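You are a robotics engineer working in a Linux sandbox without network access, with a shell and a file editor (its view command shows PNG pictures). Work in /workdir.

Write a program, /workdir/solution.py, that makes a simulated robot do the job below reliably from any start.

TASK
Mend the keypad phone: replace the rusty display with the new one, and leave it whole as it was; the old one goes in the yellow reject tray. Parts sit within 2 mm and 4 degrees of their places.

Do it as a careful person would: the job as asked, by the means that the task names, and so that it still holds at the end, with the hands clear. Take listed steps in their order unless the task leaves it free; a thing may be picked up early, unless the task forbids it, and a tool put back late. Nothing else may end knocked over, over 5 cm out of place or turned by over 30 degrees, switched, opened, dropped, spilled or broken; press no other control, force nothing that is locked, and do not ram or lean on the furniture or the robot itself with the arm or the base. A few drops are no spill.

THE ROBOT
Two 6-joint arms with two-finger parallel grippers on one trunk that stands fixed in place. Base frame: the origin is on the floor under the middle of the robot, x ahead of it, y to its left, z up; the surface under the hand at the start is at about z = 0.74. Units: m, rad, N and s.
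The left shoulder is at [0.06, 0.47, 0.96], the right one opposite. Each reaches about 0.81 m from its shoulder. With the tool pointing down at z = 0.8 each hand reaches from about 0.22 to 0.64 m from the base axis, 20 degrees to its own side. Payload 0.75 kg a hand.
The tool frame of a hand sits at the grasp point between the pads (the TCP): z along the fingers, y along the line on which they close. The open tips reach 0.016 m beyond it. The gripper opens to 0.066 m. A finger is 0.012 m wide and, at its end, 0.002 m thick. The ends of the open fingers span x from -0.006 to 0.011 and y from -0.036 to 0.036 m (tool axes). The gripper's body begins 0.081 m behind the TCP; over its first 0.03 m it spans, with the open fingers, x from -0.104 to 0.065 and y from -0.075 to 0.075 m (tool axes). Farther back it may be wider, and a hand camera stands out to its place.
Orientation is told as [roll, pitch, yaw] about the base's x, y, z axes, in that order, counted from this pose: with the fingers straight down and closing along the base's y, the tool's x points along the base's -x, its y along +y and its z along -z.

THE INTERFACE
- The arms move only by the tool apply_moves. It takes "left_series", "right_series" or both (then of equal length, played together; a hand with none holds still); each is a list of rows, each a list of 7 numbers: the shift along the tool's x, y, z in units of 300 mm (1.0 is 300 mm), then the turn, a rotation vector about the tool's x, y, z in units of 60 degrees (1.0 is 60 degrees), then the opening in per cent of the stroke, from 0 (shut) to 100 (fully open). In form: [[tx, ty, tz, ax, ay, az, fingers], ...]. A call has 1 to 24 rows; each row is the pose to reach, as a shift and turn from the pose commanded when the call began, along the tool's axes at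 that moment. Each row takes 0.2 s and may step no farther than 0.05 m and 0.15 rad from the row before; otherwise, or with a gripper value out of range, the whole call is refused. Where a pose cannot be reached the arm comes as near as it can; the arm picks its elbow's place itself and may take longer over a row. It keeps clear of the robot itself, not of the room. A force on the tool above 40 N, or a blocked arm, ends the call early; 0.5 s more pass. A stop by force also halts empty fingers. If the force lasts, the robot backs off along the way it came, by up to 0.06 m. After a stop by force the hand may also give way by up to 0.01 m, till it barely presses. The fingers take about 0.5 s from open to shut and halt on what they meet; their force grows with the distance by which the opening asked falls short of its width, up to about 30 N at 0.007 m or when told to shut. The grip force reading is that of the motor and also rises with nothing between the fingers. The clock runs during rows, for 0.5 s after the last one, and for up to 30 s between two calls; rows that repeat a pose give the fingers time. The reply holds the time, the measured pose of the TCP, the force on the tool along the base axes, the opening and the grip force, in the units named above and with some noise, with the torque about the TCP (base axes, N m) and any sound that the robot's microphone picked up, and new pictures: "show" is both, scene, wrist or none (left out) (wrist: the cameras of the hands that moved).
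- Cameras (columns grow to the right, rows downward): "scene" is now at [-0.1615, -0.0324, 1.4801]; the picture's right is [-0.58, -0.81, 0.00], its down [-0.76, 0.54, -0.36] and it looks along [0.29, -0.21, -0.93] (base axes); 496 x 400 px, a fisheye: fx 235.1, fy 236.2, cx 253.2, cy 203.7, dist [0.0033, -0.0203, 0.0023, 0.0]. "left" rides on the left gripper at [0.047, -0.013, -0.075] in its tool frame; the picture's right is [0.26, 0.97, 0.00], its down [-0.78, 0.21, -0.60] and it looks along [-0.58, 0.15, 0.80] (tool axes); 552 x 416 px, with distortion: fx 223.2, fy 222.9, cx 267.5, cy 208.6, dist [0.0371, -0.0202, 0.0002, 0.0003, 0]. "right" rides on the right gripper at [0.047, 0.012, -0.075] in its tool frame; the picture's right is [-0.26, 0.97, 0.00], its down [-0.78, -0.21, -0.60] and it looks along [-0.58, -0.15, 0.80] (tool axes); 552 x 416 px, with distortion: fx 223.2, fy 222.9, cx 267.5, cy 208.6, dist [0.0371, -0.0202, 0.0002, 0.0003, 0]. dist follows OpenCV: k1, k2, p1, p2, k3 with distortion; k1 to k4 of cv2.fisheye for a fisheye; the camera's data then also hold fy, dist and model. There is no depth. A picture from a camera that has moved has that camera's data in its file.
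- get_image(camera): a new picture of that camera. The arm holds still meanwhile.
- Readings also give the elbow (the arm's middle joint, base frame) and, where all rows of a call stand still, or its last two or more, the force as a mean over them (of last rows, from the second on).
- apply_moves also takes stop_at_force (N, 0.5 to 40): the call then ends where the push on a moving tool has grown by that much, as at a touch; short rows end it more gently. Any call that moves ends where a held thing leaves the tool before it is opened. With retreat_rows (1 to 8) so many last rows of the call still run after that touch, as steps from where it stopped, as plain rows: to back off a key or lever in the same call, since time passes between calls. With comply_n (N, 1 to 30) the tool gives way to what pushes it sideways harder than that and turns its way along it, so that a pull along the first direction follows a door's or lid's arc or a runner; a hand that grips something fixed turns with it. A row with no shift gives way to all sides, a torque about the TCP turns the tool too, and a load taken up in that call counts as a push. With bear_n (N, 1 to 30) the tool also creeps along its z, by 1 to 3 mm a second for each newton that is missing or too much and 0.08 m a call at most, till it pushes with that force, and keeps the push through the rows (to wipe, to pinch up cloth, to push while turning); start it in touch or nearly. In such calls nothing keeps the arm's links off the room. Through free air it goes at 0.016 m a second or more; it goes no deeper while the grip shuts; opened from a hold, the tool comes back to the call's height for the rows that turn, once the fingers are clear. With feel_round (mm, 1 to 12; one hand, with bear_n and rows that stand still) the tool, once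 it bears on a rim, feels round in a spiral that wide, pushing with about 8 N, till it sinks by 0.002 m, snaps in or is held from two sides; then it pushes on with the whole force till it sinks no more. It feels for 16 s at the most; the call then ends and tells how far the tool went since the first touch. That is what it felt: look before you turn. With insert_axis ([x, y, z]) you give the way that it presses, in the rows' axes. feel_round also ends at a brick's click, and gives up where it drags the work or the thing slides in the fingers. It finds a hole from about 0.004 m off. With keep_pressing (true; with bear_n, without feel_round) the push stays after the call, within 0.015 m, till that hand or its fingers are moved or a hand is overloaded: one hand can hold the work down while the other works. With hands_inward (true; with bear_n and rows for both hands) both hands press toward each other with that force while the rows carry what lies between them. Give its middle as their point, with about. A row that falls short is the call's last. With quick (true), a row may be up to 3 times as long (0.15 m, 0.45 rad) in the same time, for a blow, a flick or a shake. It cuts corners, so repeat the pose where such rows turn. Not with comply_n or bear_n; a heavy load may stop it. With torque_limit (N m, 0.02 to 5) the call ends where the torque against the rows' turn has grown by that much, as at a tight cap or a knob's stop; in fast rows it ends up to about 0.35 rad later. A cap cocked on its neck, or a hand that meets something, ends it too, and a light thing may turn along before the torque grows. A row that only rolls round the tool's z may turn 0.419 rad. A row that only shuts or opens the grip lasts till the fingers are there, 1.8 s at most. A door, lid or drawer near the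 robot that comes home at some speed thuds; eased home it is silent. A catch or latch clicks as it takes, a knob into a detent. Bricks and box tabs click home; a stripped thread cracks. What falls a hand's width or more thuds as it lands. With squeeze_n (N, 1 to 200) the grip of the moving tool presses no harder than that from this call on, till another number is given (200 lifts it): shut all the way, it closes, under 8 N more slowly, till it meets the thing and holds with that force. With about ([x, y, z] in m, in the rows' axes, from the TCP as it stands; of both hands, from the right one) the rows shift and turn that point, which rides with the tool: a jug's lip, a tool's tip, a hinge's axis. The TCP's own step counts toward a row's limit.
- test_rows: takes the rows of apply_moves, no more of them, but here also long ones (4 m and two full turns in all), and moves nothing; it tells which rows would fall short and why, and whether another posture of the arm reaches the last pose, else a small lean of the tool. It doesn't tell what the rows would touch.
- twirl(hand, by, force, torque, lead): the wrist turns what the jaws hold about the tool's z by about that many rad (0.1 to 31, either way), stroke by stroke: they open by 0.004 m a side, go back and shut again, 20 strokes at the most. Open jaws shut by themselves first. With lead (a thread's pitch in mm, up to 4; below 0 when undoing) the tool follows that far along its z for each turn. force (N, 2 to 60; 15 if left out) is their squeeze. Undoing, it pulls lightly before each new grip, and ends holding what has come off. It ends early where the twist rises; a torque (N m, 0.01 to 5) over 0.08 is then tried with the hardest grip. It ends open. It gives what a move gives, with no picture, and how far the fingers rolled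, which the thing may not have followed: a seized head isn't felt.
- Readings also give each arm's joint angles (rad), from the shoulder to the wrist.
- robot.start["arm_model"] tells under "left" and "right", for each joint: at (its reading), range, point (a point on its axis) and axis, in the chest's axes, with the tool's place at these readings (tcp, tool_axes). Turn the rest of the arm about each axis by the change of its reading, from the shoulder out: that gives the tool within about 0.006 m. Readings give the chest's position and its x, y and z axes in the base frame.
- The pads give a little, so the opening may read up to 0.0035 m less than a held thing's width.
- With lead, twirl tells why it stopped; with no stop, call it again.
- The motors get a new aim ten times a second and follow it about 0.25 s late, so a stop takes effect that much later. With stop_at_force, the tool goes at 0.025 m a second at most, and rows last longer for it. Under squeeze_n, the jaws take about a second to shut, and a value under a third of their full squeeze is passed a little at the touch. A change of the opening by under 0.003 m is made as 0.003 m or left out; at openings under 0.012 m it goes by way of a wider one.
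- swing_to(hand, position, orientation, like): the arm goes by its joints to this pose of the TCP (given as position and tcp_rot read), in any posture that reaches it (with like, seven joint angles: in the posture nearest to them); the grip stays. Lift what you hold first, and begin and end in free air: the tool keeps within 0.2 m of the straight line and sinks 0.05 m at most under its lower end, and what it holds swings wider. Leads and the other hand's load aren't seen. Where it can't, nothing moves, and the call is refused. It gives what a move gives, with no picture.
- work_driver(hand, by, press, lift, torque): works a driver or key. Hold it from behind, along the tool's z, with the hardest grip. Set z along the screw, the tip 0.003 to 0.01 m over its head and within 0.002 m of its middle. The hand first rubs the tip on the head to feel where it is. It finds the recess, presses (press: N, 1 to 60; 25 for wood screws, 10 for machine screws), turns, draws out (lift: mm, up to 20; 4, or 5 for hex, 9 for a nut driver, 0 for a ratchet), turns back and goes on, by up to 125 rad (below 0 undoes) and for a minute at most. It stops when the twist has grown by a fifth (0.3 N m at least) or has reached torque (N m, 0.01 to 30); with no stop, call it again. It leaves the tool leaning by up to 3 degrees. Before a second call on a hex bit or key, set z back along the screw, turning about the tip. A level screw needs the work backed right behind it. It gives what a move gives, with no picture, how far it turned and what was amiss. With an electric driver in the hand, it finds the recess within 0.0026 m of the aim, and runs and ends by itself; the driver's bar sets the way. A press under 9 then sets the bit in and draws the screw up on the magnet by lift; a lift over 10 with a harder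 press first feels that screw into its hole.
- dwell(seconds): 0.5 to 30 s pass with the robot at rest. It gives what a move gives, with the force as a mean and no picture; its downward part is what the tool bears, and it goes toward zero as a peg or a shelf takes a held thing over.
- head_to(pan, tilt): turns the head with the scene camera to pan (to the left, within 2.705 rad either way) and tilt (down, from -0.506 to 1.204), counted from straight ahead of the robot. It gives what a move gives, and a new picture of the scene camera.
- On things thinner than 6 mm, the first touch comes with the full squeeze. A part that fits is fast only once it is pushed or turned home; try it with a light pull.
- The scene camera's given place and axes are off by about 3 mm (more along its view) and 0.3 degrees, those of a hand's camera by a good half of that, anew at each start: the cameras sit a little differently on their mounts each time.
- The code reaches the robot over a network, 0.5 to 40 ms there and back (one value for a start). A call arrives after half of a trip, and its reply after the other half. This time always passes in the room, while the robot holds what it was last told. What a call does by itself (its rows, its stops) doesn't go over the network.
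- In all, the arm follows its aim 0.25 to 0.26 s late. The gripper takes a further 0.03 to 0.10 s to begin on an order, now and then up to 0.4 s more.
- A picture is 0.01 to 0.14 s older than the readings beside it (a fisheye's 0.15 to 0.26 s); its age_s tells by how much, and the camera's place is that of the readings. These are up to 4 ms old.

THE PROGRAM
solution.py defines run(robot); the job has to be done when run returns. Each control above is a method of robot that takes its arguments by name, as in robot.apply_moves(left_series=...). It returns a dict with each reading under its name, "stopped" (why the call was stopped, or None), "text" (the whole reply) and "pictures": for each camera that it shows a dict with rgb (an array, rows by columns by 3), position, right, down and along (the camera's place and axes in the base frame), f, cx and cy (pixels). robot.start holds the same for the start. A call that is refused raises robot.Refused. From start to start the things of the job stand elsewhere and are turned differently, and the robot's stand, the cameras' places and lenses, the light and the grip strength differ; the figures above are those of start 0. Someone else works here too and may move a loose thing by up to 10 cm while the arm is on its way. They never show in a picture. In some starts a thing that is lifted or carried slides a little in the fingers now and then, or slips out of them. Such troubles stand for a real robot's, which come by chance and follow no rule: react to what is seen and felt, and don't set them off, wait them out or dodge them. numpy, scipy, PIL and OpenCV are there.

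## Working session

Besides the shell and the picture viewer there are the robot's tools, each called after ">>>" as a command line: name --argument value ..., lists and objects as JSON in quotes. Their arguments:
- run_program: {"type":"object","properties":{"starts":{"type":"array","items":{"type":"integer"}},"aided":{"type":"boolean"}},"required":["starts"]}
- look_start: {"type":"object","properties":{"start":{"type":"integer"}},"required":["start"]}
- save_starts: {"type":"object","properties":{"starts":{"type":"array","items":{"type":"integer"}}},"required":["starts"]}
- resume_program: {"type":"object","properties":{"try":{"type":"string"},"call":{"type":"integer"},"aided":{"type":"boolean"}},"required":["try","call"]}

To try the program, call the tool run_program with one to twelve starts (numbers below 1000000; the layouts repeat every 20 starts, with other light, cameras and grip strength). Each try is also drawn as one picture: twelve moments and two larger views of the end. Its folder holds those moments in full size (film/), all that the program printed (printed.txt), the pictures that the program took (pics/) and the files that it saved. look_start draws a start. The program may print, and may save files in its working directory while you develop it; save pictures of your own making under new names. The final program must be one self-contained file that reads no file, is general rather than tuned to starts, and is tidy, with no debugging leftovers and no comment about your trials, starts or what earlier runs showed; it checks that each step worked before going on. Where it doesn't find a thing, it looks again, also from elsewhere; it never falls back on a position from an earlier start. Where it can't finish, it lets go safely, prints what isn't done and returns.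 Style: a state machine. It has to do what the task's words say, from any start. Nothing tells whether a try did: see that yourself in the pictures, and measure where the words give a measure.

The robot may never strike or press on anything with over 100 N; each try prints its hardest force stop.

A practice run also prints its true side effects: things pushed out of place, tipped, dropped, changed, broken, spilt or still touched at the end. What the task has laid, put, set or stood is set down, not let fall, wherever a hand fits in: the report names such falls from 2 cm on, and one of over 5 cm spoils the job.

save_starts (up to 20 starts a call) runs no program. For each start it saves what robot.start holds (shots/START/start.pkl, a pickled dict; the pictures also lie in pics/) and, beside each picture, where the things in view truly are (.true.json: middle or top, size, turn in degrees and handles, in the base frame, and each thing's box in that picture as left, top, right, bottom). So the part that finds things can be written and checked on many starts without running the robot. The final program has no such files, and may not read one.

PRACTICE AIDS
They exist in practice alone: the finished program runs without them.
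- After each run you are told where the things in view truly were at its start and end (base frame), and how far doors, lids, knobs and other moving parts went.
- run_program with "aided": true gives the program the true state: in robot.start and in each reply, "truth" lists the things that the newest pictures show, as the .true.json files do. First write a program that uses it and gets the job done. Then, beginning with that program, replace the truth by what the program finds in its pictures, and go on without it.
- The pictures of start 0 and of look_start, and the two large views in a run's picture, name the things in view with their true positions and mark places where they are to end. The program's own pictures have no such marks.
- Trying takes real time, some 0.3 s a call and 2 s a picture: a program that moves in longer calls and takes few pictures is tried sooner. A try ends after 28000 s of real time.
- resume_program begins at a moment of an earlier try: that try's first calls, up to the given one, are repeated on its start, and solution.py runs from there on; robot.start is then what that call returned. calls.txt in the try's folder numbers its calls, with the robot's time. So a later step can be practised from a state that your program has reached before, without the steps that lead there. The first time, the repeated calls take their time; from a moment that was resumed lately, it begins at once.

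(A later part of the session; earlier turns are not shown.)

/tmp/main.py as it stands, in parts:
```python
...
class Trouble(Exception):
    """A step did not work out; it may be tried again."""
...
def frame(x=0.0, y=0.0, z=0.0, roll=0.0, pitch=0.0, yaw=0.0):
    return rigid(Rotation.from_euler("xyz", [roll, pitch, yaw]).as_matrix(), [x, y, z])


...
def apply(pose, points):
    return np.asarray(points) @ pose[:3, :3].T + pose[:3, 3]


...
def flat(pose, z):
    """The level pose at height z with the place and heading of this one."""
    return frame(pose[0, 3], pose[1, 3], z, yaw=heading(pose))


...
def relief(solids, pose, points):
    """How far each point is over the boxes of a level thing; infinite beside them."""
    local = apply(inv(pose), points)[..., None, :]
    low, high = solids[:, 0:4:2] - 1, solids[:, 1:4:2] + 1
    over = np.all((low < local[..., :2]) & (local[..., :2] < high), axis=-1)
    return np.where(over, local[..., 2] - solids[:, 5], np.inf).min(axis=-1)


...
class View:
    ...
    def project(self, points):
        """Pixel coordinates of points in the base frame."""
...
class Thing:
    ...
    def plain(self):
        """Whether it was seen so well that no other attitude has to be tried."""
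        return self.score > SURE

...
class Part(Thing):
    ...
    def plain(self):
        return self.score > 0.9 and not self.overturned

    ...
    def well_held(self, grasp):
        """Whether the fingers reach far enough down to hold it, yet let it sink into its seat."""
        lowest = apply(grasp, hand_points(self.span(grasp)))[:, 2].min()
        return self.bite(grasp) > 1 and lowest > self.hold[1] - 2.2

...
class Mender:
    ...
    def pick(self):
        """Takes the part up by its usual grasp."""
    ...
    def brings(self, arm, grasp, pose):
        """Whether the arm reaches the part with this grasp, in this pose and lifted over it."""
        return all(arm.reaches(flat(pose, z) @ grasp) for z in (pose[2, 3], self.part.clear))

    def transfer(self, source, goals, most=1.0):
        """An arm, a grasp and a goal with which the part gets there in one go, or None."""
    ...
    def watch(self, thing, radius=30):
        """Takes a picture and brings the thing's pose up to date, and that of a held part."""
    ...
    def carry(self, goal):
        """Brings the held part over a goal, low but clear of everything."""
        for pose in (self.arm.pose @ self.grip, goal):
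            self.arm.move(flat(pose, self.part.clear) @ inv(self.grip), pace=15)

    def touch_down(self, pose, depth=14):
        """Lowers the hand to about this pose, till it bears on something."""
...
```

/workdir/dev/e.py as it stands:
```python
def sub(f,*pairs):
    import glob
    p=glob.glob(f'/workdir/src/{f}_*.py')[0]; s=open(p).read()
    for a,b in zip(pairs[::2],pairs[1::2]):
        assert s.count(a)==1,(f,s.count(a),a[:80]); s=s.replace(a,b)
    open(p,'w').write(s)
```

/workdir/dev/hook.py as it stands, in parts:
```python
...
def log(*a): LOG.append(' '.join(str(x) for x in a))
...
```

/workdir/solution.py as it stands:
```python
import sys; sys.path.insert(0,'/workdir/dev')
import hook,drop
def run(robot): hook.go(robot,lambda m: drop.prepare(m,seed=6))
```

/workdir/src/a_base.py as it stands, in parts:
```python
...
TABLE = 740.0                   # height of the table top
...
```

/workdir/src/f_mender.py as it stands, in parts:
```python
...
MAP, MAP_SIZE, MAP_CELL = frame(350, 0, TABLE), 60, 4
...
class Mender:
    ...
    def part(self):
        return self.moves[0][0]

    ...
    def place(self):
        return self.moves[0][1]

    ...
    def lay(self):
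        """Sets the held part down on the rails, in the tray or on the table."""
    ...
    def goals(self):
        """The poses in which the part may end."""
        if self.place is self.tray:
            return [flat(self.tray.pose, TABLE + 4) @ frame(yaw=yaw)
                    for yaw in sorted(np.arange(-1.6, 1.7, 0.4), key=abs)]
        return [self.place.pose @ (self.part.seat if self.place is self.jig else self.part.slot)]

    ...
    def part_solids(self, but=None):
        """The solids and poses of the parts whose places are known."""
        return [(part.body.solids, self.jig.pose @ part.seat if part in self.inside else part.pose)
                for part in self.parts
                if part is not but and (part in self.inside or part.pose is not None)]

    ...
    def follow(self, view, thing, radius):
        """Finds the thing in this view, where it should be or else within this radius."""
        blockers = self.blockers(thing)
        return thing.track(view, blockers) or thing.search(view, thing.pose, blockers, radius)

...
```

```bash
cd /workdir/dev; python3 - <<'E'
from e import sub
sub('f','''        self.carry(self.goal)
        if self.ground:
            spot = inv(self.ground.pose) @ self.goal
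            self.watch(self.ground, radius=110)
            self.goal = flat(self.ground.pose @ spot, self.goal[2, 3])
        else:
            self.watch(self.part)
        self.touch_down(self.goal @ inv(self.grip))
''','''        goal, ground = self.goal, self.ground
        self.carry(goal)
        if ground:
            spot = inv(ground.pose) @ goal
            self.watch(ground, radius=110)
            goal = flat(ground.pose @ spot, goal[2, 3])
            if norm((goal - self.goal)[:2, 3]) > 20:
                raise Trouble(f"the {ground.name} stood elsewhere before")
        else:
            self.watch(self.part)
        self.touch_down(goal @ inv(self.grip))
''')
E
cat > shift.py <<'E'
"""practice only: offsets the program's belief of where loose things are, as if they had been moved"""
from hook import *
def prepare(m,seed=0):
    rng=np.random.default_rng(seed+int(1e4*abs(sum(m.robot.start['left_position']))))
    done=set(); lay,pick,look=m.lay,m.pick,m.look
    def jolt(ok):
        for _ in range(200):
            a=rng.uniform(0,2*np.pi); s=frame(*rng.uniform(50,100)*np.array([np.cos(a),np.sin(a)]))
            if ok(s): log('PRINT belief: SHIFT',s[:2,3].round()); return s
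        return LEVEL
    def far(p,d): return norm((p-m.jig.pose)[:2,3])>d
    def lay2():
        if m.ground and m.ground not in done:
            done.add(m.ground); s=jolt(lambda s: m.brings(m.arm,inv(m.grip),s@m.goal) and far(s@m.goal,100))
            m.ground.pose=s@m.ground.pose; m.goal=s@m.goal
        return lay()
    def pick2():
        p=m.part
        if m.place is m.jig and p not in done and p.name in('new display','chassis','cover'):
            done.add(p); s=jolt(lambda s: m.transfer(s@p.pose,[s@p.pose],.3) and far(s@p.pose,110)); p.pose=s@p.pose
        return pick()
    m.lay,m.pick=lay2,pick2
E
cd ..; printf "import sys; sys.path.insert(0,'/workdir/dev')\nimport hook,shift\ndef run(robot): hook.go(robot,lambda m: shift.prepare(m,1))\n" > solution.py
```

```text
(no output)
```

>>> run_program --starts '[0,1,3,7,8,9]' --aided true

```text
start 0: the program ran to its end; ended at 567 s after 538 calls; force stops 0; side effects: none; picture: runs/047_start0/film.png
truly, at the start (base frame, m): new display middle [0.464, 0.107, 0.757], turned -99.0 degrees; front shell middle [0.385, -0.11, 0.771], turned -90.0 degrees; battery cover middle [0.385, -0.11, 0.778], turned -90.0 degrees; rejects top [0.305, 0.08, 0.744], turned -87.0 degrees; yellow reject tray middle [0.305, 0.08, 0.751], turned -87.0 degrees; parts board middle [0.355, -0.31, 0.747], turned -90.0 degrees; parts board middle [0.464, 0.107, 0.747], turned -98.0 degrees; yellow small plug middle [0.431, 0.354, 0.744], turned -90.0 degrees; leaflet middle [0.686, -0.011, 0.873], turned -98.0 degrees; orange keypad phone middle [0.546, 0.328, 0.772], turned -90.0 degrees; yellow lead middle [0.289, 0.375, 0.742]; yellow wide plug middle [0.431, 0.396, 0.744], turned -90.0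 degrees
truly, at the end (base frame, m): new display middle [0.464, 0.107, 0.757], turned -99.0 degrees; blue battery middle [0.414, -0.332, 0.768], turned -89.0 degrees; front shell middle [0.385, -0.11, 0.771], turned -90.0 degrees; inner chassis middle [0.385, -0.11, 0.777], turned -90.0 degrees; battery cover middle [0.429, -0.35, 0.756], turned -90.0 degrees; rejects top [0.305, 0.08, 0.744], turned -87.0 degrees; yellow lead middle [0.289, 0.375, 0.742]; parts board middle [0.355, -0.31, 0.747], turned -90.0 degrees; yellow wide plug middle [0.431, 0.396, 0.744], turned -90.0 degrees; yellow small plug middle [0.431, 0.354, 0.744], turned -90.0 degrees; brown pin plug middle [0.435, 0.472, 0.744], turned -90.0 degrees; orange keypad phone middle [0.546, 0.328, 0.772], turned -90.0 degrees; purple phone middle [0.567, 0.416, 0.772], turned -90.0 degrees; green phone middle [0.564, 0.504, 0.772], turned -90.0 degrees; yellow reject tray middle [0.305, 0.08, 0.751], turned -87.0 degrees; parts board middle [0.464, 0.107, 0.747], turned -98.0 degrees

start 1: the program ran to its end; ended at 780 s after 733 calls; force stops 0; side effects: none; picture: runs/047_start1/film.png
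truly, at the start (base frame, m): new display middle [0.517, 0.182, 0.757], turned -116.0 degrees; front shell middle [0.485, -0.06, 0.771], turned -90.0 degrees; battery cover middle [0.485, -0.06, 0.778], turned -90.0 degrees; rejects top [0.419, 0.047, 0.744], turned -173.0 degrees; yellow reject tray middle [0.419, 0.047, 0.751], turned -173.0 degrees; parts board middle [0.517, 0.182, 0.747], turned -115.0 degrees; parts board middle [0.455, -0.26, 0.747], turned -90.0 degrees; yellow lead middle [0.389, 0.425, 0.742]
truly, at the end (base frame, m): new display middle [0.506, -0.06, 0.771], turned -90.0 degrees; phone board middle [0.485, -0.06, 0.775], turned -90.0 degrees; front shell middle [0.485, -0.06, 0.771], turned -90.0 degrees; battery cover middle [0.485, -0.06, 0.778], turned -91.0 degrees; rusty display middle [0.419, 0.043, 0.746], turned -173.0 degrees; rejects top [0.419, 0.047, 0.744], turned -173.0 degrees; yellow lead middle [0.389, 0.425, 0.742]; parts board middle [0.455, -0.26, 0.747], turned -90.0 degrees; parts board middle [0.517, 0.182, 0.747], turned -115.0 degrees; orange keypad phone middle [0.646, 0.378, 0.772], turned -90.0 degrees; purple phone middle [0.667, 0.466, 0.772], turned -90.0 degrees; yellow reject tray middle [0.419, 0.047, 0.751], turned -173.0 degrees; green phone middle [0.664, 0.554, 0.772], turned -90.0 degrees

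start 3: the program ran to its end; ended at 639 s after 652 calls; force stops 0; side effects: none; picture: runs/047_start3/film.png
truly, at the start (base frame, m): new display middle [0.445, 0.033, 0.757], turned -121.0 degrees; front shell middle [0.385, -0.16, 0.771], turned -90.0 degrees; battery cover middle [0.385, -0.16, 0.778], turned -90.0 degrees; rejects top [0.305, 0.03, 0.744], turned -87.0 degrees; yellow reject tray middle [0.305, 0.03, 0.751], turned -87.0 degrees; parts board middle [0.445, 0.033, 0.747], turned -120.0 degrees; parts board middle [0.355, -0.36, 0.747], turned -90.0 degrees; leaflet middle [0.66, -0.118, 0.873], turned -83.0 degrees; yellow small plug middle [0.431, 0.304, 0.744], turned -90.0 degrees; orange keypad phone middle [0.546, 0.278, 0.772], turned -90.0 degrees; yellow lead middle [0.289, 0.325, 0.742]; yellow wide plug middle [0.431, 0.346, 0.744], turned -90.0 degrees; purple phone middle [0.567, 0.366, 0.772], turned -90.0 degrees
truly, at the end (base frame, m): new display middle [0.406, -0.16, 0.771], turned -90.0 degrees; phone board middle [0.385, -0.16, 0.775], turned -90.0 degrees; front shell middle [0.385, -0.16, 0.771], turned -90.0 degrees; battery cover middle [0.385, -0.16, 0.778], turned -90.0 degrees; rusty display middle [0.306, 0.032, 0.746], turned -87.0 degrees; rejects top [0.305, 0.028, 0.744], turned -87.0 degrees; yellow lead middle [0.289, 0.325, 0.742]; parts board middle [0.355, -0.36, 0.747], turned -90.0 degrees; brown pin plug middle [0.435, 0.422, 0.744], turned -90.0 degrees; yellow wide plug middle [0.431, 0.346, 0.744], turned -90.0 degrees; purple phone middle [0.567, 0.366, 0.772], turned -90.0 degrees; green phone middle [0.564, 0.454, 0.772], turned -90.0 degrees; orange keypad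 phone middle [0.546, 0.278, 0.772], turned -90.0 degrees; yellow reject tray middle [0.305, 0.028, 0.751], turned -87.0 degrees

start 7: the program ran to its end; ended at 600 s after 611 calls; force stops 0; side effects: none; picture: runs/047_start7/film.png
truly, at the start (base frame, m): new display middle [0.426, 0.137, 0.757], turned -100.0 degrees; front shell middle [0.435, -0.11, 0.771], turned -90.0 degrees; battery cover middle [0.435, -0.11, 0.778], turned -90.0 degrees; rejects top [0.374, 0.009, 0.744], turned -84.0 degrees; parts board middle [0.426, 0.137, 0.747], turned -99.0 degrees; parts board middle [0.405, -0.31, 0.747], turned -90.0 degrees; yellow reject tray middle [0.374, 0.009, 0.751], turned -84.0 degrees; leaflet middle [0.661, -0.188, 0.873], turned -89.0 degrees; yellow lead middle [0.339, 0.375, 0.742]; yellow wide plug middle [0.481, 0.396, 0.744], turned -90.0 degrees; orange keypad phone middle [0.596, 0.328, 0.772], turned -90.0 degrees
truly, at the end (base frame, m): new display middle [0.456, -0.11, 0.771], turned -90.0 degrees; front shell middle [0.435, -0.11, 0.771], turned -90.0 degrees; battery cover middle [0.435, -0.11, 0.778], turned -90.0 degrees; rusty display middle [0.374, 0.009, 0.746], turned -84.0 degrees; rejects top [0.374, 0.009, 0.744], turned -84.0 degrees; yellow lead middle [0.339, 0.375, 0.742]; parts board middle [0.405, -0.31, 0.747], turned -90.0 degrees; yellow wide plug middle [0.481, 0.396, 0.744], turned -90.0 degrees; yellow small plug middle [0.481, 0.354, 0.744], turned -90.0 degrees; brown pin plug middle [0.485, 0.472, 0.744], turned -90.0 degrees; orange keypad phone middle [0.596, 0.328, 0.772], turned -90.0 degrees; parts board middle [0.426, 0.137, 0.747], turned -99.0 degrees; purple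 phone middle [0.617, 0.416, 0.772], turned -90.0 degrees; green phone middle [0.614, 0.504, 0.772], turned -90.0 degrees; leaflet middle [0.661, -0.188, 0.873], turned -89.0 degrees

start 8: the program ran to its end; ended at 649 s after 579 calls; force stops 0; side effects: none; picture: runs/047_start8/film.png
truly, at the start (base frame, m): new display middle [0.524, 0.05, 0.757], turned -76.0 degrees; front shell middle [0.435, -0.06, 0.771], turned -90.0 degrees; battery cover middle [0.435, -0.06, 0.778], turned -90.0 degrees; rejects top [0.355, 0.13, 0.744], turned -87.0 degrees; parts board middle [0.405, -0.26, 0.747], turned -90.0 degrees; yellow reject tray middle [0.355, 0.13, 0.751], turned -87.0 degrees; parts board middle [0.524, 0.05, 0.747], turned -75.0 degrees; yellow lead middle [0.339, 0.425, 0.742]; leaflet middle [0.709, 0.039, 0.873], turned -88.0 degrees; orange keypad phone middle [0.596, 0.378, 0.772], turned -90.0 degrees
truly, at the end (base frame, m): new display middle [0.524, 0.05, 0.757], turned -76.0 degrees; blue battery middle [0.389, -0.279, 0.764], turned -91.0 degrees; front shell middle [0.435, -0.06, 0.771], turned -90.0 degrees; inner chassis middle [0.435, -0.06, 0.777], turned -90.0 degrees; battery cover middle [0.464, -0.281, 0.757], turned -91.0 degrees; rejects top [0.355, 0.13, 0.744], turned -87.0 degrees; yellow lead middle [0.339, 0.425, 0.742]; parts board middle [0.407, -0.259, 0.747], turned -90.0 degrees; orange keypad phone middle [0.596, 0.378, 0.772], turned -90.0 degrees; yellow reject tray middle [0.355, 0.13, 0.751], turned -87.0 degrees; purple phone middle [0.617, 0.466, 0.772], turned -90.0 degrees; green phone middle [0.614, 0.554, 0.772], turned -90.0 degrees

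start 9: the program ran to its end; ended at 1006 s after 945 calls; force stops 0; side effects: none; picture: runs/047_start9/film.png
truly, at the start (base frame, m): new display middle [0.493, 0.017, 0.757], turned -75.0 degrees; front shell middle [0.435, -0.21, 0.771], turned -90.0 degrees; battery cover middle [0.435, -0.21, 0.778], turned -90.0 degrees; rejects top [0.355, -0.02, 0.744], turned -87.0 degrees; yellow reject tray middle [0.355, -0.02, 0.751], turned -87.0 degrees; parts board middle [0.405, -0.41, 0.747], turned -90.0 degrees; parts board middle [0.493, 0.017, 0.747], turned -74.0 degrees; leaflet middle [0.673, -0.197, 0.873], turned -91.0 degrees; yellow lead middle [0.339, 0.275, 0.742]; orange keypad phone middle [0.596, 0.228, 0.772], turned -90.0 degrees; brown pin plug middle [0.485, 0.372, 0.744], turned -90.0 degrees; purple phone middle [0.617, 0.316, 0.772], turned -90.0 degrees
truly, at the end (base frame, m): phone board middle [0.435, -0.21, 0.775], turned -90.0 degrees; blue battery middle [0.419, -0.21, 0.781], turned -90.0 degrees; front shell middle [0.435, -0.21, 0.771], turned -90.0 degrees; inner chassis middle [0.435, -0.21, 0.777], turned -90.0 degrees; battery cover middle [0.435, -0.21, 0.778], turned -90.0 degrees; rusty display middle [0.356, -0.018, 0.746], turned -87.0 degrees; rejects top [0.356, -0.02, 0.744], turned -86.0 degrees; parts board middle [0.405, -0.419, 0.747], turned -89.0 degrees; yellow lead middle [0.339, 0.275, 0.742]; green phone middle [0.614, 0.404, 0.772], turned -90.0 degrees; purple phone middle [0.617, 0.316, 0.772], turned -90.0 degrees; orange keypad phone middle [0.596, 0.228, 0.772], turned -90.0 degrees; leaflet middle [0.673, -0.197, 0.873], turned -91.0 degrees; yellow reject tray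 middle [0.356, -0.02, 0.751], turned -86.0 degrees
```

```bash
cd /workdir; python3 dev/sm.py 47 | cut -c1-700; for s in 0 8; do echo "--- $s"; grep -v "steer\|  move\|  open\|  push\|  -- " runs/047_start$s/log.txt | sed -n '/SHIFT/,$p' | head -42 | cut -c1-150; done
```

```text
047_0  cov:<SHIFT [72. 45.]>L bat:L<rails stood elsewhere before>#63LLLLLSLLLSLLLLLLLLLLL END#535 !!!!!!!!!
047_1  cov:<SHIFT [-78. -43.]>L bat:L<rails stood elsewhere before>#81L cha:L boa:L rus:L<SHIFT [-41. -49.]>L<SLIP>#254L<reject tray stood elsewhere before>#279LLL new:<SHIFT [38. 69.]><other hand's camera does not show >#378LIg boa:Ig cha:<SHIFT [ 77. -54.]><chassis is not where it was>#511IgP bat:Ig cov:<SHIFT [-76.  34.]><cover is not where it was>#636IgP END#730 
047_3  cov:<SHIFT [32. 47.]>LSL bat:L cha:L boa:L rus:<SHIFT [ 19. -54.]>L<reject tray is not where it was>#185LL new:<SHIFT [35. 38.]>LIg boa:Ig cha:<SHIFT [-53. -20.]><it lies otherwise than it seemed>#388IgP bat:Ig cov:<SHIFT [71. 58.]><cover is not where it was>#540IgP END#649 
047_7  cov:<SHIFT [-72. -41.]>L bat:L<rails stood elsewhere before>#72L cha:L boa:L rus:<SHIFT [-87.  22.]>L<reject tray stood elsewhere before>#186L new:<SHIFT [59. 35.]>LIg boa:Ig cha:<SHIFT [ 27. -66.]><chassis is not where it was>#368S<it lies otherwise than it seemed>#383IgP bat:Ig cov:<SHIFT [-3. 94.]><cover is not where it was>#505IgP END#608 
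047_8  cov:<SHIFT [46. 56.]>L bat:L<rails is not where it was>#68LLLLSLLSLLSLLSLLSLLLSLLSLL END#576 !!!!!!!!!
047_9  cov:<SHIFT [-62.  68.]>L bat:L<rails stood elsewhere before>#66L<SLIP>#73LSLLLLLSL cha:L boa:L<SLIP>#290NSL rus:<SLIP>#381<SHIFT [-81.  29.]>L<reject tray stood elsewhere before>#402L<SLIP>#407 new:<SHIFT [-69. -42.]><new display is not where it was>#426Ig boa:Ig cha:SL<SHIFT [ 76. -52.]><chassis is not where it was>#577I<SLIP>#605SL<SLIP>#628STLLIgP bat:Ig cov:<SHIFT [34. 59.]><cover is not where it was>#860IgP END#942 
--- 0
PRINT belief: SHIFT [72. 45.]
#31 == lay cover > rails
    #34 cover ok 1.00/161/0.9 n1 [421.91 -353.61 798.61 | 1 1 -17] T[ 425 -350] z800 y0 t0
#43 == look cover > rails
    #45 cover ok 1.00/186/0.9 n12 [420.19 -353.44 746.06 | 2 153 -15] T[ 425 -349] z740 y0 t8
#45 == look battery > rails
    #47 battery ok 0.97/118/0.9 n2 [367.73 -116.26 777.61 | 5 0 -21] T[ 369 -110] z778 y0 t0
#47 == pick battery > rails
  plan right 0.00  [423.09 -292.56 754.26 | -3 -1 -21]
    #50 battery ok 0.97/118/0.9 n1 [367.47 -115.47 778.08 | 7 3 -21] T[ 369 -110] z778 y0 t0
    #52 battery ok 0.97/118/0.9 n1 [367.52 -115.64 778.42 | 7 2 -20] T[ 369 -110] z778 y0 t0
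    #54 battery ok 0.96/118/0.8 n1 [367.42 -115.52 778.31 | 7 -1 -20] T[ 369 -110] z778 y0 t0
    #56 battery ok 0.97/118/0.8 n1 [367.47 -115.34 778.44 | 8 -3 -20] T[ 369 -110] z778 y0 t0
  seen battery pick [0.08 -0.12 -0.15 | 8 3 -0] 1.00
    #58 battery ok 0.95/96/0.7 n1 [367.32 -115.51 778.28 | 7 -4 -19] T[ 369 -110] z778 y0 t0
#60 == lay battery > rails
    #63 battery ok 0.79/96/0.7 n1 [423.51 -293.88 797.55 | -3 6 -17] T[ 427 -290] z799 y0 t0
    #63 rails NO 0.33/54/0.0 n6 [415.39 -279.14 738.95 | 4 0 -21]
    #63 rails ok 0.73/48/0.6 n1 [409.36 -315.05 741.28 | 14 -1 -18]
PRINT battery to rails: the rails stood elsewhere before
#63 == recover battery > rails
#66 == put_aside battery > rails
  aside None [406.00 -12.00 740.00 | 0 0 0]
#66 == lay battery > rails
    #69 battery ok 0.90/96/0.7 n1 [404.21 -11.94 799.46 | 1 -3 4] T[404  -9] z799 y2 t0
#74 == look battery > rails
    #76 battery ok 0.97/118/0.9 n3 [406.23 -11.43 741.21 | 17 13 -1] T[406  -8] z740 y1 t0
#76 == pick battery > rails
  plan right 0.00  [408.98 -336.26 755.98 | 14 -1 -18]
    #79 battery ok 0.97/118/0.9 n1 [406.27 -10.80 741.03 | 14 12 -2] T[406  -8] z740 y1 t0
    #81 battery ok 0.96/118/0.8 n1 [405.96 -10.76 741.20 | 11 9 -1] T[406  -8] z740 y1 t0
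    #83 battery ok 0.95/118/0.8 n1 [406.28 -10.61 741.14 | 10 7 -2] T[406  -8] z740 y1 t0
    #85 battery ok 0.97/115/0.9 n1 [406.22 -10.54 741.26 | 9 4 -2] T[406  -8] z740 y1 t0
    #87 battery ok 0.96/115/0.8 n1 [406.26 -10.51 741.26 | 9 3 -2] T[406  -8] z740 y1 t0
    #89 battery ok 0.95/95/0.7 n1 [406.38 -9.82 741.19 | 10 2 -6] T[406  -8] z740 y1 t0
#91 == lay battery > rails
    #94 battery ok 0.81/95/0.7 n1 [408.80 -336.58 799.44 | -3 -2 -15] T[ 412 -333] z801 y0 t1
    #94 rails ok 0.86/59/0.7 n1 [410.54 -314.61 740.15 | 6 -2 -17]
#98 == look battery > rails
    #100 battery ok 0.81/118/0.7 n7 [408.07 -337.61 764.49 | 3 108 -11] T[ 413 -333] z762 y0 t8
    #100 battery ok 0.81/118/0.7 n13 [408.07 -337.61 764.49 | 3 108 -11] T[ 413 -333] z762 y0 t8
    #101 rails ok 0.83/88/0.7 n1 [411.70 -314.77 739.99 | 4 -2 -15]
--- 8
PRINT belief: SHIFT [46. 56.]
#33 == lay cover > rails
    #36 cover ok 1.00/162/0.9 n1 [448.96 -290.37 797.65 | 4 -1 -23] T[ 451 -288] z798 y0 t0
#46 == look cover > rails
    #48 cover ok 1.00/186/0.9 n13 [446.49 -287.94 751.18 | 15 174 -7] T[ 450 -285] z742 y1 t10
#48 == look battery > rails
    #50 battery ok 0.97/118/0.9 n2 [418.54 -62.65 777.85 | 16 11 -17] T[419 -60] z778 y0 t0
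#50 == pick battery > rails
  plan right 0.00  [448.40 -228.24 755.99 | 1 -1 -21]
    #53 battery ok 0.97/118/0.9 n1 [418.88 -62.56 777.79 | 10 11 -19] T[419 -60] z778 y0 t0
    #55 battery ok 0.97/118/0.9 n1 [419.00 -62.54 778.12 | 9 10 -19] T[419 -60] z778 y0 t0
    #57 battery ok 0.97/118/0.9 n1 [418.95 -62.49 778.20 | 8 8 -19] T[419 -60] z778 y0 t0
    #59 battery ok 0.97/117/0.9 n1 [419.07 -62.63 778.14 | 8 8 -19] T[419 -60] z778 y0 t0
    #61 battery ok 0.97/118/0.9 n1 [419.02 -62.77 778.15 | 8 7 -19] T[419 -60] z778 y0 t0
  seen battery pick [0.00 -0.05 0.17 | 8 10 -1] 1.00
    #63 battery ok 0.97/98/0.8 n1 [418.67 -63.20 778.57 | 6 7 -21] T[419 -60] z779 y0 t0
#65 == lay battery > rails
    #68 battery ok 0.82/98/0.7 n1 [448.24 -228.53 797.76 | -0 -3 -23] T[ 450 -226] z798 y0 t1
    #68 rails NO 0.28/43/0.0 n5 [449.09 -199.57 740.74 | -10 -0 -21]
    #68 rails NO 0/0 n0
PRINT battery to rails: the rails is not where it was
#68 == recover battery > rails
#71 == put_aside battery > rails
  aside None [274.00 -48.00 740.00 | 0 0 0]
#71 == lay battery > rails
    #74 battery ok 0.94/98/0.7 n1 [273.59 -48.64 800.72 | 5 -2 -3] T[274 -44] z801 y1 t0
#84 == look battery > rails
    #87 rails ok 0.98/84/0.8 n2 [403.09 -262.11 741.06 | 1 5 -24]
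    #89 rails ok 0.98/108/0.9 n2 [402.72 -263.54 740.88 | 2 -2 -21]
    #92 battery ok 0.97/118/0.9 n2 [274.23 -47.32 739.14 | 6 15 4] T[274 -42] z740 y1 t0
#92 == pick battery > rails
  plan right 0.00  [402.26 -284.57 755.83 | 2 -2 -21]
    #95 battery ok 0.96/118/0.8 n1 [274.17 -47.25 739.31 | 5 16 4] T[274 -42] z740 y1 t0
    #97 battery ok 0.95/118/0.8 n1 [274.47 -47.09 739.73 | 4 14 3] T[274 -42] z740 y1 t0
    #99 battery ok 0.95/118/0.8 n1 [274.52 -47.14 739.87 | 5 12 3] T[274 -42] z740 y1 t0
    #101 battery ok 0.95/118/0.8 n1 [274.41 -47.07 739.78 | 5 11 4] T[274 -42] z740 y1 t0
    #103 battery ok 0.99/97/0.8 n1 [274.40 -47.35 739.74 | 8 11 3] T[274 -43] z740 y1 t0
#105 == lay battery > rails
    #108 battery ok 0.98/97/0.8 n1 [403.27 -286.25 798.71 | -2 -3 -19] T[ 406 -283] z799 y0 t1
    #108 rails ok 0.96/54/0.6 n1 [402.90 -262.53 741.30 | -1 0 -20]
#112 == look battery > rails
    #114 battery ok 0.83/118/0.7 n5 [408.78 -283.71 774.13 | 40 130 -18] T[ 414 -281] z769 y0 t10
```

```bash
cd /workdir/dev; python3 - <<'E'
from e import sub
sub('a','''def swept(points, shift):''','''def lattice(size, cell):
    """A square of points in the x-y plane, so many cells to each side of the origin."""
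    steps = cell * np.arange(-size, size + 1)
    return np.stack(np.meshgrid(steps, steps, [0], indexing="ij"), axis=-1)[:, :, 0]


def swept(points, shift):''')
sub('c','''        steps = cell * np.arange(-size, size + 1)
        grid = np.stack(np.meshgrid(steps, steps, [0], indexing="ij"), axis=-1)[:, :, 0]
        pixels = self.project(apply(plane, grid))
''','''        pixels = self.project(apply(plane, lattice(size, cell)))
''')
sub('f','''        if norm((part.pose - place.pose)[:2, 3]) < 60:
            self.watch(place, radius=110)
''','''        if place is self.rails and self.tries > SLOT_TRIES:
            part.slot = None
        if norm((part.pose - self.goals()[0])[:2, 3]) < 60:
            self.watch(place)
''',
'''TRIES = 20                      # grasps and troubles that one move may take
''','''TRIES = 20                      # grasps and troubles that one move may take
SLOT_TRIES = 6                  # after so many a part is left on the table instead of the rails
''',
'''        if self.ground is not self.jig:
            return self.lay
        ready = part.well_held(inv(self.grip)) and not self.sprung
        return self.insert if ready else self.put_aside
''','''        if self.ground is self.jig:
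            return self.insert if part.well_held(inv(self.grip)) and not self.sprung \\
                else self.put_aside
        return self.put_aside if self.ground is self.rails and part.slot is None else self.lay
''',
'''            self.watch(ground, radius=110)
            goal = flat(ground.pose @ spot, goal[2, 3])
            if norm((goal - self.goal)[:2, 3]) > 20:
                raise Trouble(f"the {ground.name} stood elsewhere before")
''','''            self.watch(ground)
            goal = flat(ground.pose @ spot, goal[2, 3])
''',
'def watch(self, thing, radius=30):','def watch(self, thing):',
'''        if not self.follow(view, thing, radius):
            raise Trouble(f"the {thing.name} is not where it was")
''','''        if not self.follow(view, thing, 30):
            raise Trouble(f"lost sight of the {thing.name}")
''',
'''f"the {thing.name} is not to be seen"''','''f"cannot find the {thing.name}"''',
'''        if self.place is self.tray:
            return [flat(self.tray.pose, TABLE + 4) @ frame(yaw=yaw)
                    for yaw in sorted(np.arange(-1.6, 1.7, 0.4), key=abs)]
        return [self.place.pose @ (self.part.seat if self.place is self.jig else self.part.slot)]
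''','''        part, place = self.part, self.place
        if place is self.tray:
            return [flat(place.pose, TABLE + 4) @ frame(yaw=yaw)
                    for yaw in sorted(np.arange(-1.6, 1.7, 0.4), key=abs)]
        if place is self.jig:
            return [place.pose @ part.seat]
        return [flat(part.pose, TABLE) if part.slot is None else place.pose @ part.slot]
''',
'''        solids = [(thing.body.solids, thing.pose)
                  for thing in (self.jig, self.rails, self.tray) if not thing.lost]
        solids += self.part_solids(but=self.part)
        return np.min([points[..., 2] - floor, *(relief(*solid, points) for solid in solids)], 0)
''','''        return np.minimum(points[..., 2] - floor, self.over_others(points))

    def over_others(self, points):
        """How far these points are over the other known things; infinite beside them."""
        solids = [(thing.body.solids, thing.pose)
                  for thing in (self.jig, self.rails, self.tray) if not thing.lost]
        solids += self.part_solids(but=self.part)
        return np.min([relief(*solid, points) for solid in solids], axis=0)
''',
'''        length, width, _ = self.part.size
''','''        length, width, _ = self.part.size
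        free = self.bare & np.isinf(self.over_others(apply(MAP, lattice(MAP_SIZE, MAP_CELL))))
        room = MAP_CELL * cv2.distanceTransform(free.astype(np.uint8), cv2.DIST_L2, 5)
''',
'room = self.room[cells','room = room[cells',
'''        plain = norm(np.gradient(rgb, axis=(0, 1)), axis=(0, 3)) < 0.04
        self.room = MAP_CELL * cv2.distanceTransform(plain.astype(np.uint8), cv2.DIST_L2, 5)
''','''        self.bare = norm(np.gradient(rgb, axis=(0, 1)), axis=(0, 3)) < 0.04
''',
'''        self.room = None        # map of the free table, as the head's camera last showed it
''','''        self.bare = None        # map of the free table, as the head's camera last showed it
''',
'''            return self.insert if part.well_held(inv(self.grip)) and not self.sprung \\
                else self.put_aside
''','''            ready = part.well_held(inv(self.grip)) and not self.sprung
            return self.insert if ready else self.put_aside
''')
E
cd ..; awk 'length>100{print FILENAME":"FNR": "length}' src/*.py; grep -n "self.room\b\|radius=" src/*.py; sed -n '/    def look/,/    def salvage/p' src/f_mender.py
```

```text
src/e_things.py:64:    def search(self, view, guess, blockers, radius=60, attitudes=None):
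    def look(self):
        """Sees where the part is, and so what is left to do with it."""
        part, place = self.part, self.place
        if place.lost:
            self.find(place)
        self.find(part)
        if place is self.rails and self.tries > SLOT_TRIES:
            part.slot = None
        if norm((part.pose - self.goals()[0])[:2, 3]) < 60:
            self.watch(place)
        arrived = self.arrived()
        if arrived and (place is not self.jig or not part.snaps or self.heard("snap")):
            return self.advance
        self.tries += 1
        if self.tries > TRIES:
            return self.finish
        if arrived:
            return self.press
        self.origin = flat(part.pose, part.pose[2, 3])
        return self.pick if self.handy() else self.salvage

    def advance(self):
        """Goes on to the next move."""
        part, place = self.moves.pop(0)
        if place is self.jig:
            self.inside.add(part)
        self.tries = 0
        return self.look if self.moves else self.finish

    def pick(self):
        """Takes the part up by its usual grasp."""
        part = self.part
        self.seize(self.plan())
        self.lift()
        if self.ground is self.jig:
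            ready = part.well_held(inv(self.grip)) and not self.sprung
            return self.insert if ready else self.put_aside
        return self.put_aside if self.ground is self.rails and part.slot is None else self.lay

    def salvage(self):
```

```bash
cd /workdir; cat solution.py; ls; ls dev; cat dev/use.sh; wc -l src/*
```

```text
import sys; sys.path.insert(0,'/workdir/dev')
import hook,shift
def run(robot): hook.go(robot,lambda m: shift.prepare(m,1))
dev
lay.py
pics
runs
shots
solution.py
src
start0
tile.py
__pycache__
base.py
build.py
cal1.py
cal2.py
ctl.py
drop.py
dv.py
e.py
ed.py
gl.py
hook.py
ins.py
jm.py
kin.py
lg.py
ov.py
parts.py
replay.py
resid.py
resid2.py
seats.py
shift.py
sm.py
tr.py
trk.py
use.sh
vis.py
x1.py
x2.py
x_drag.py
x_reach.py
#!/bin/sh
# use.sh plain | log | drop "args"
cd /workdir
case $1 in
plain) python3 -c "import sys; sys.path.insert(0,'dev'); import build; open('solution.py','w').write(build.source())";;
log) printf "import sys; sys.path.insert(0,'/workdir/dev')\nimport hook\ndef run(robot): hook.go(robot)\n" > solution.py;;
drop) printf "import sys; sys.path.insert(0,'/workdir/dev')\nimport hook,drop\ndef run(robot): hook.go(robot,lambda m: drop.prepare(m,$2))\n" > solution.py;;
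esac
  110 src/a_base.py
  151 src/b_shapes.py
  164 src/c_view.py
  252 src/d_arm.py
  225 src/e_things.py
  756 src/f_mender.py
 1658 total
```

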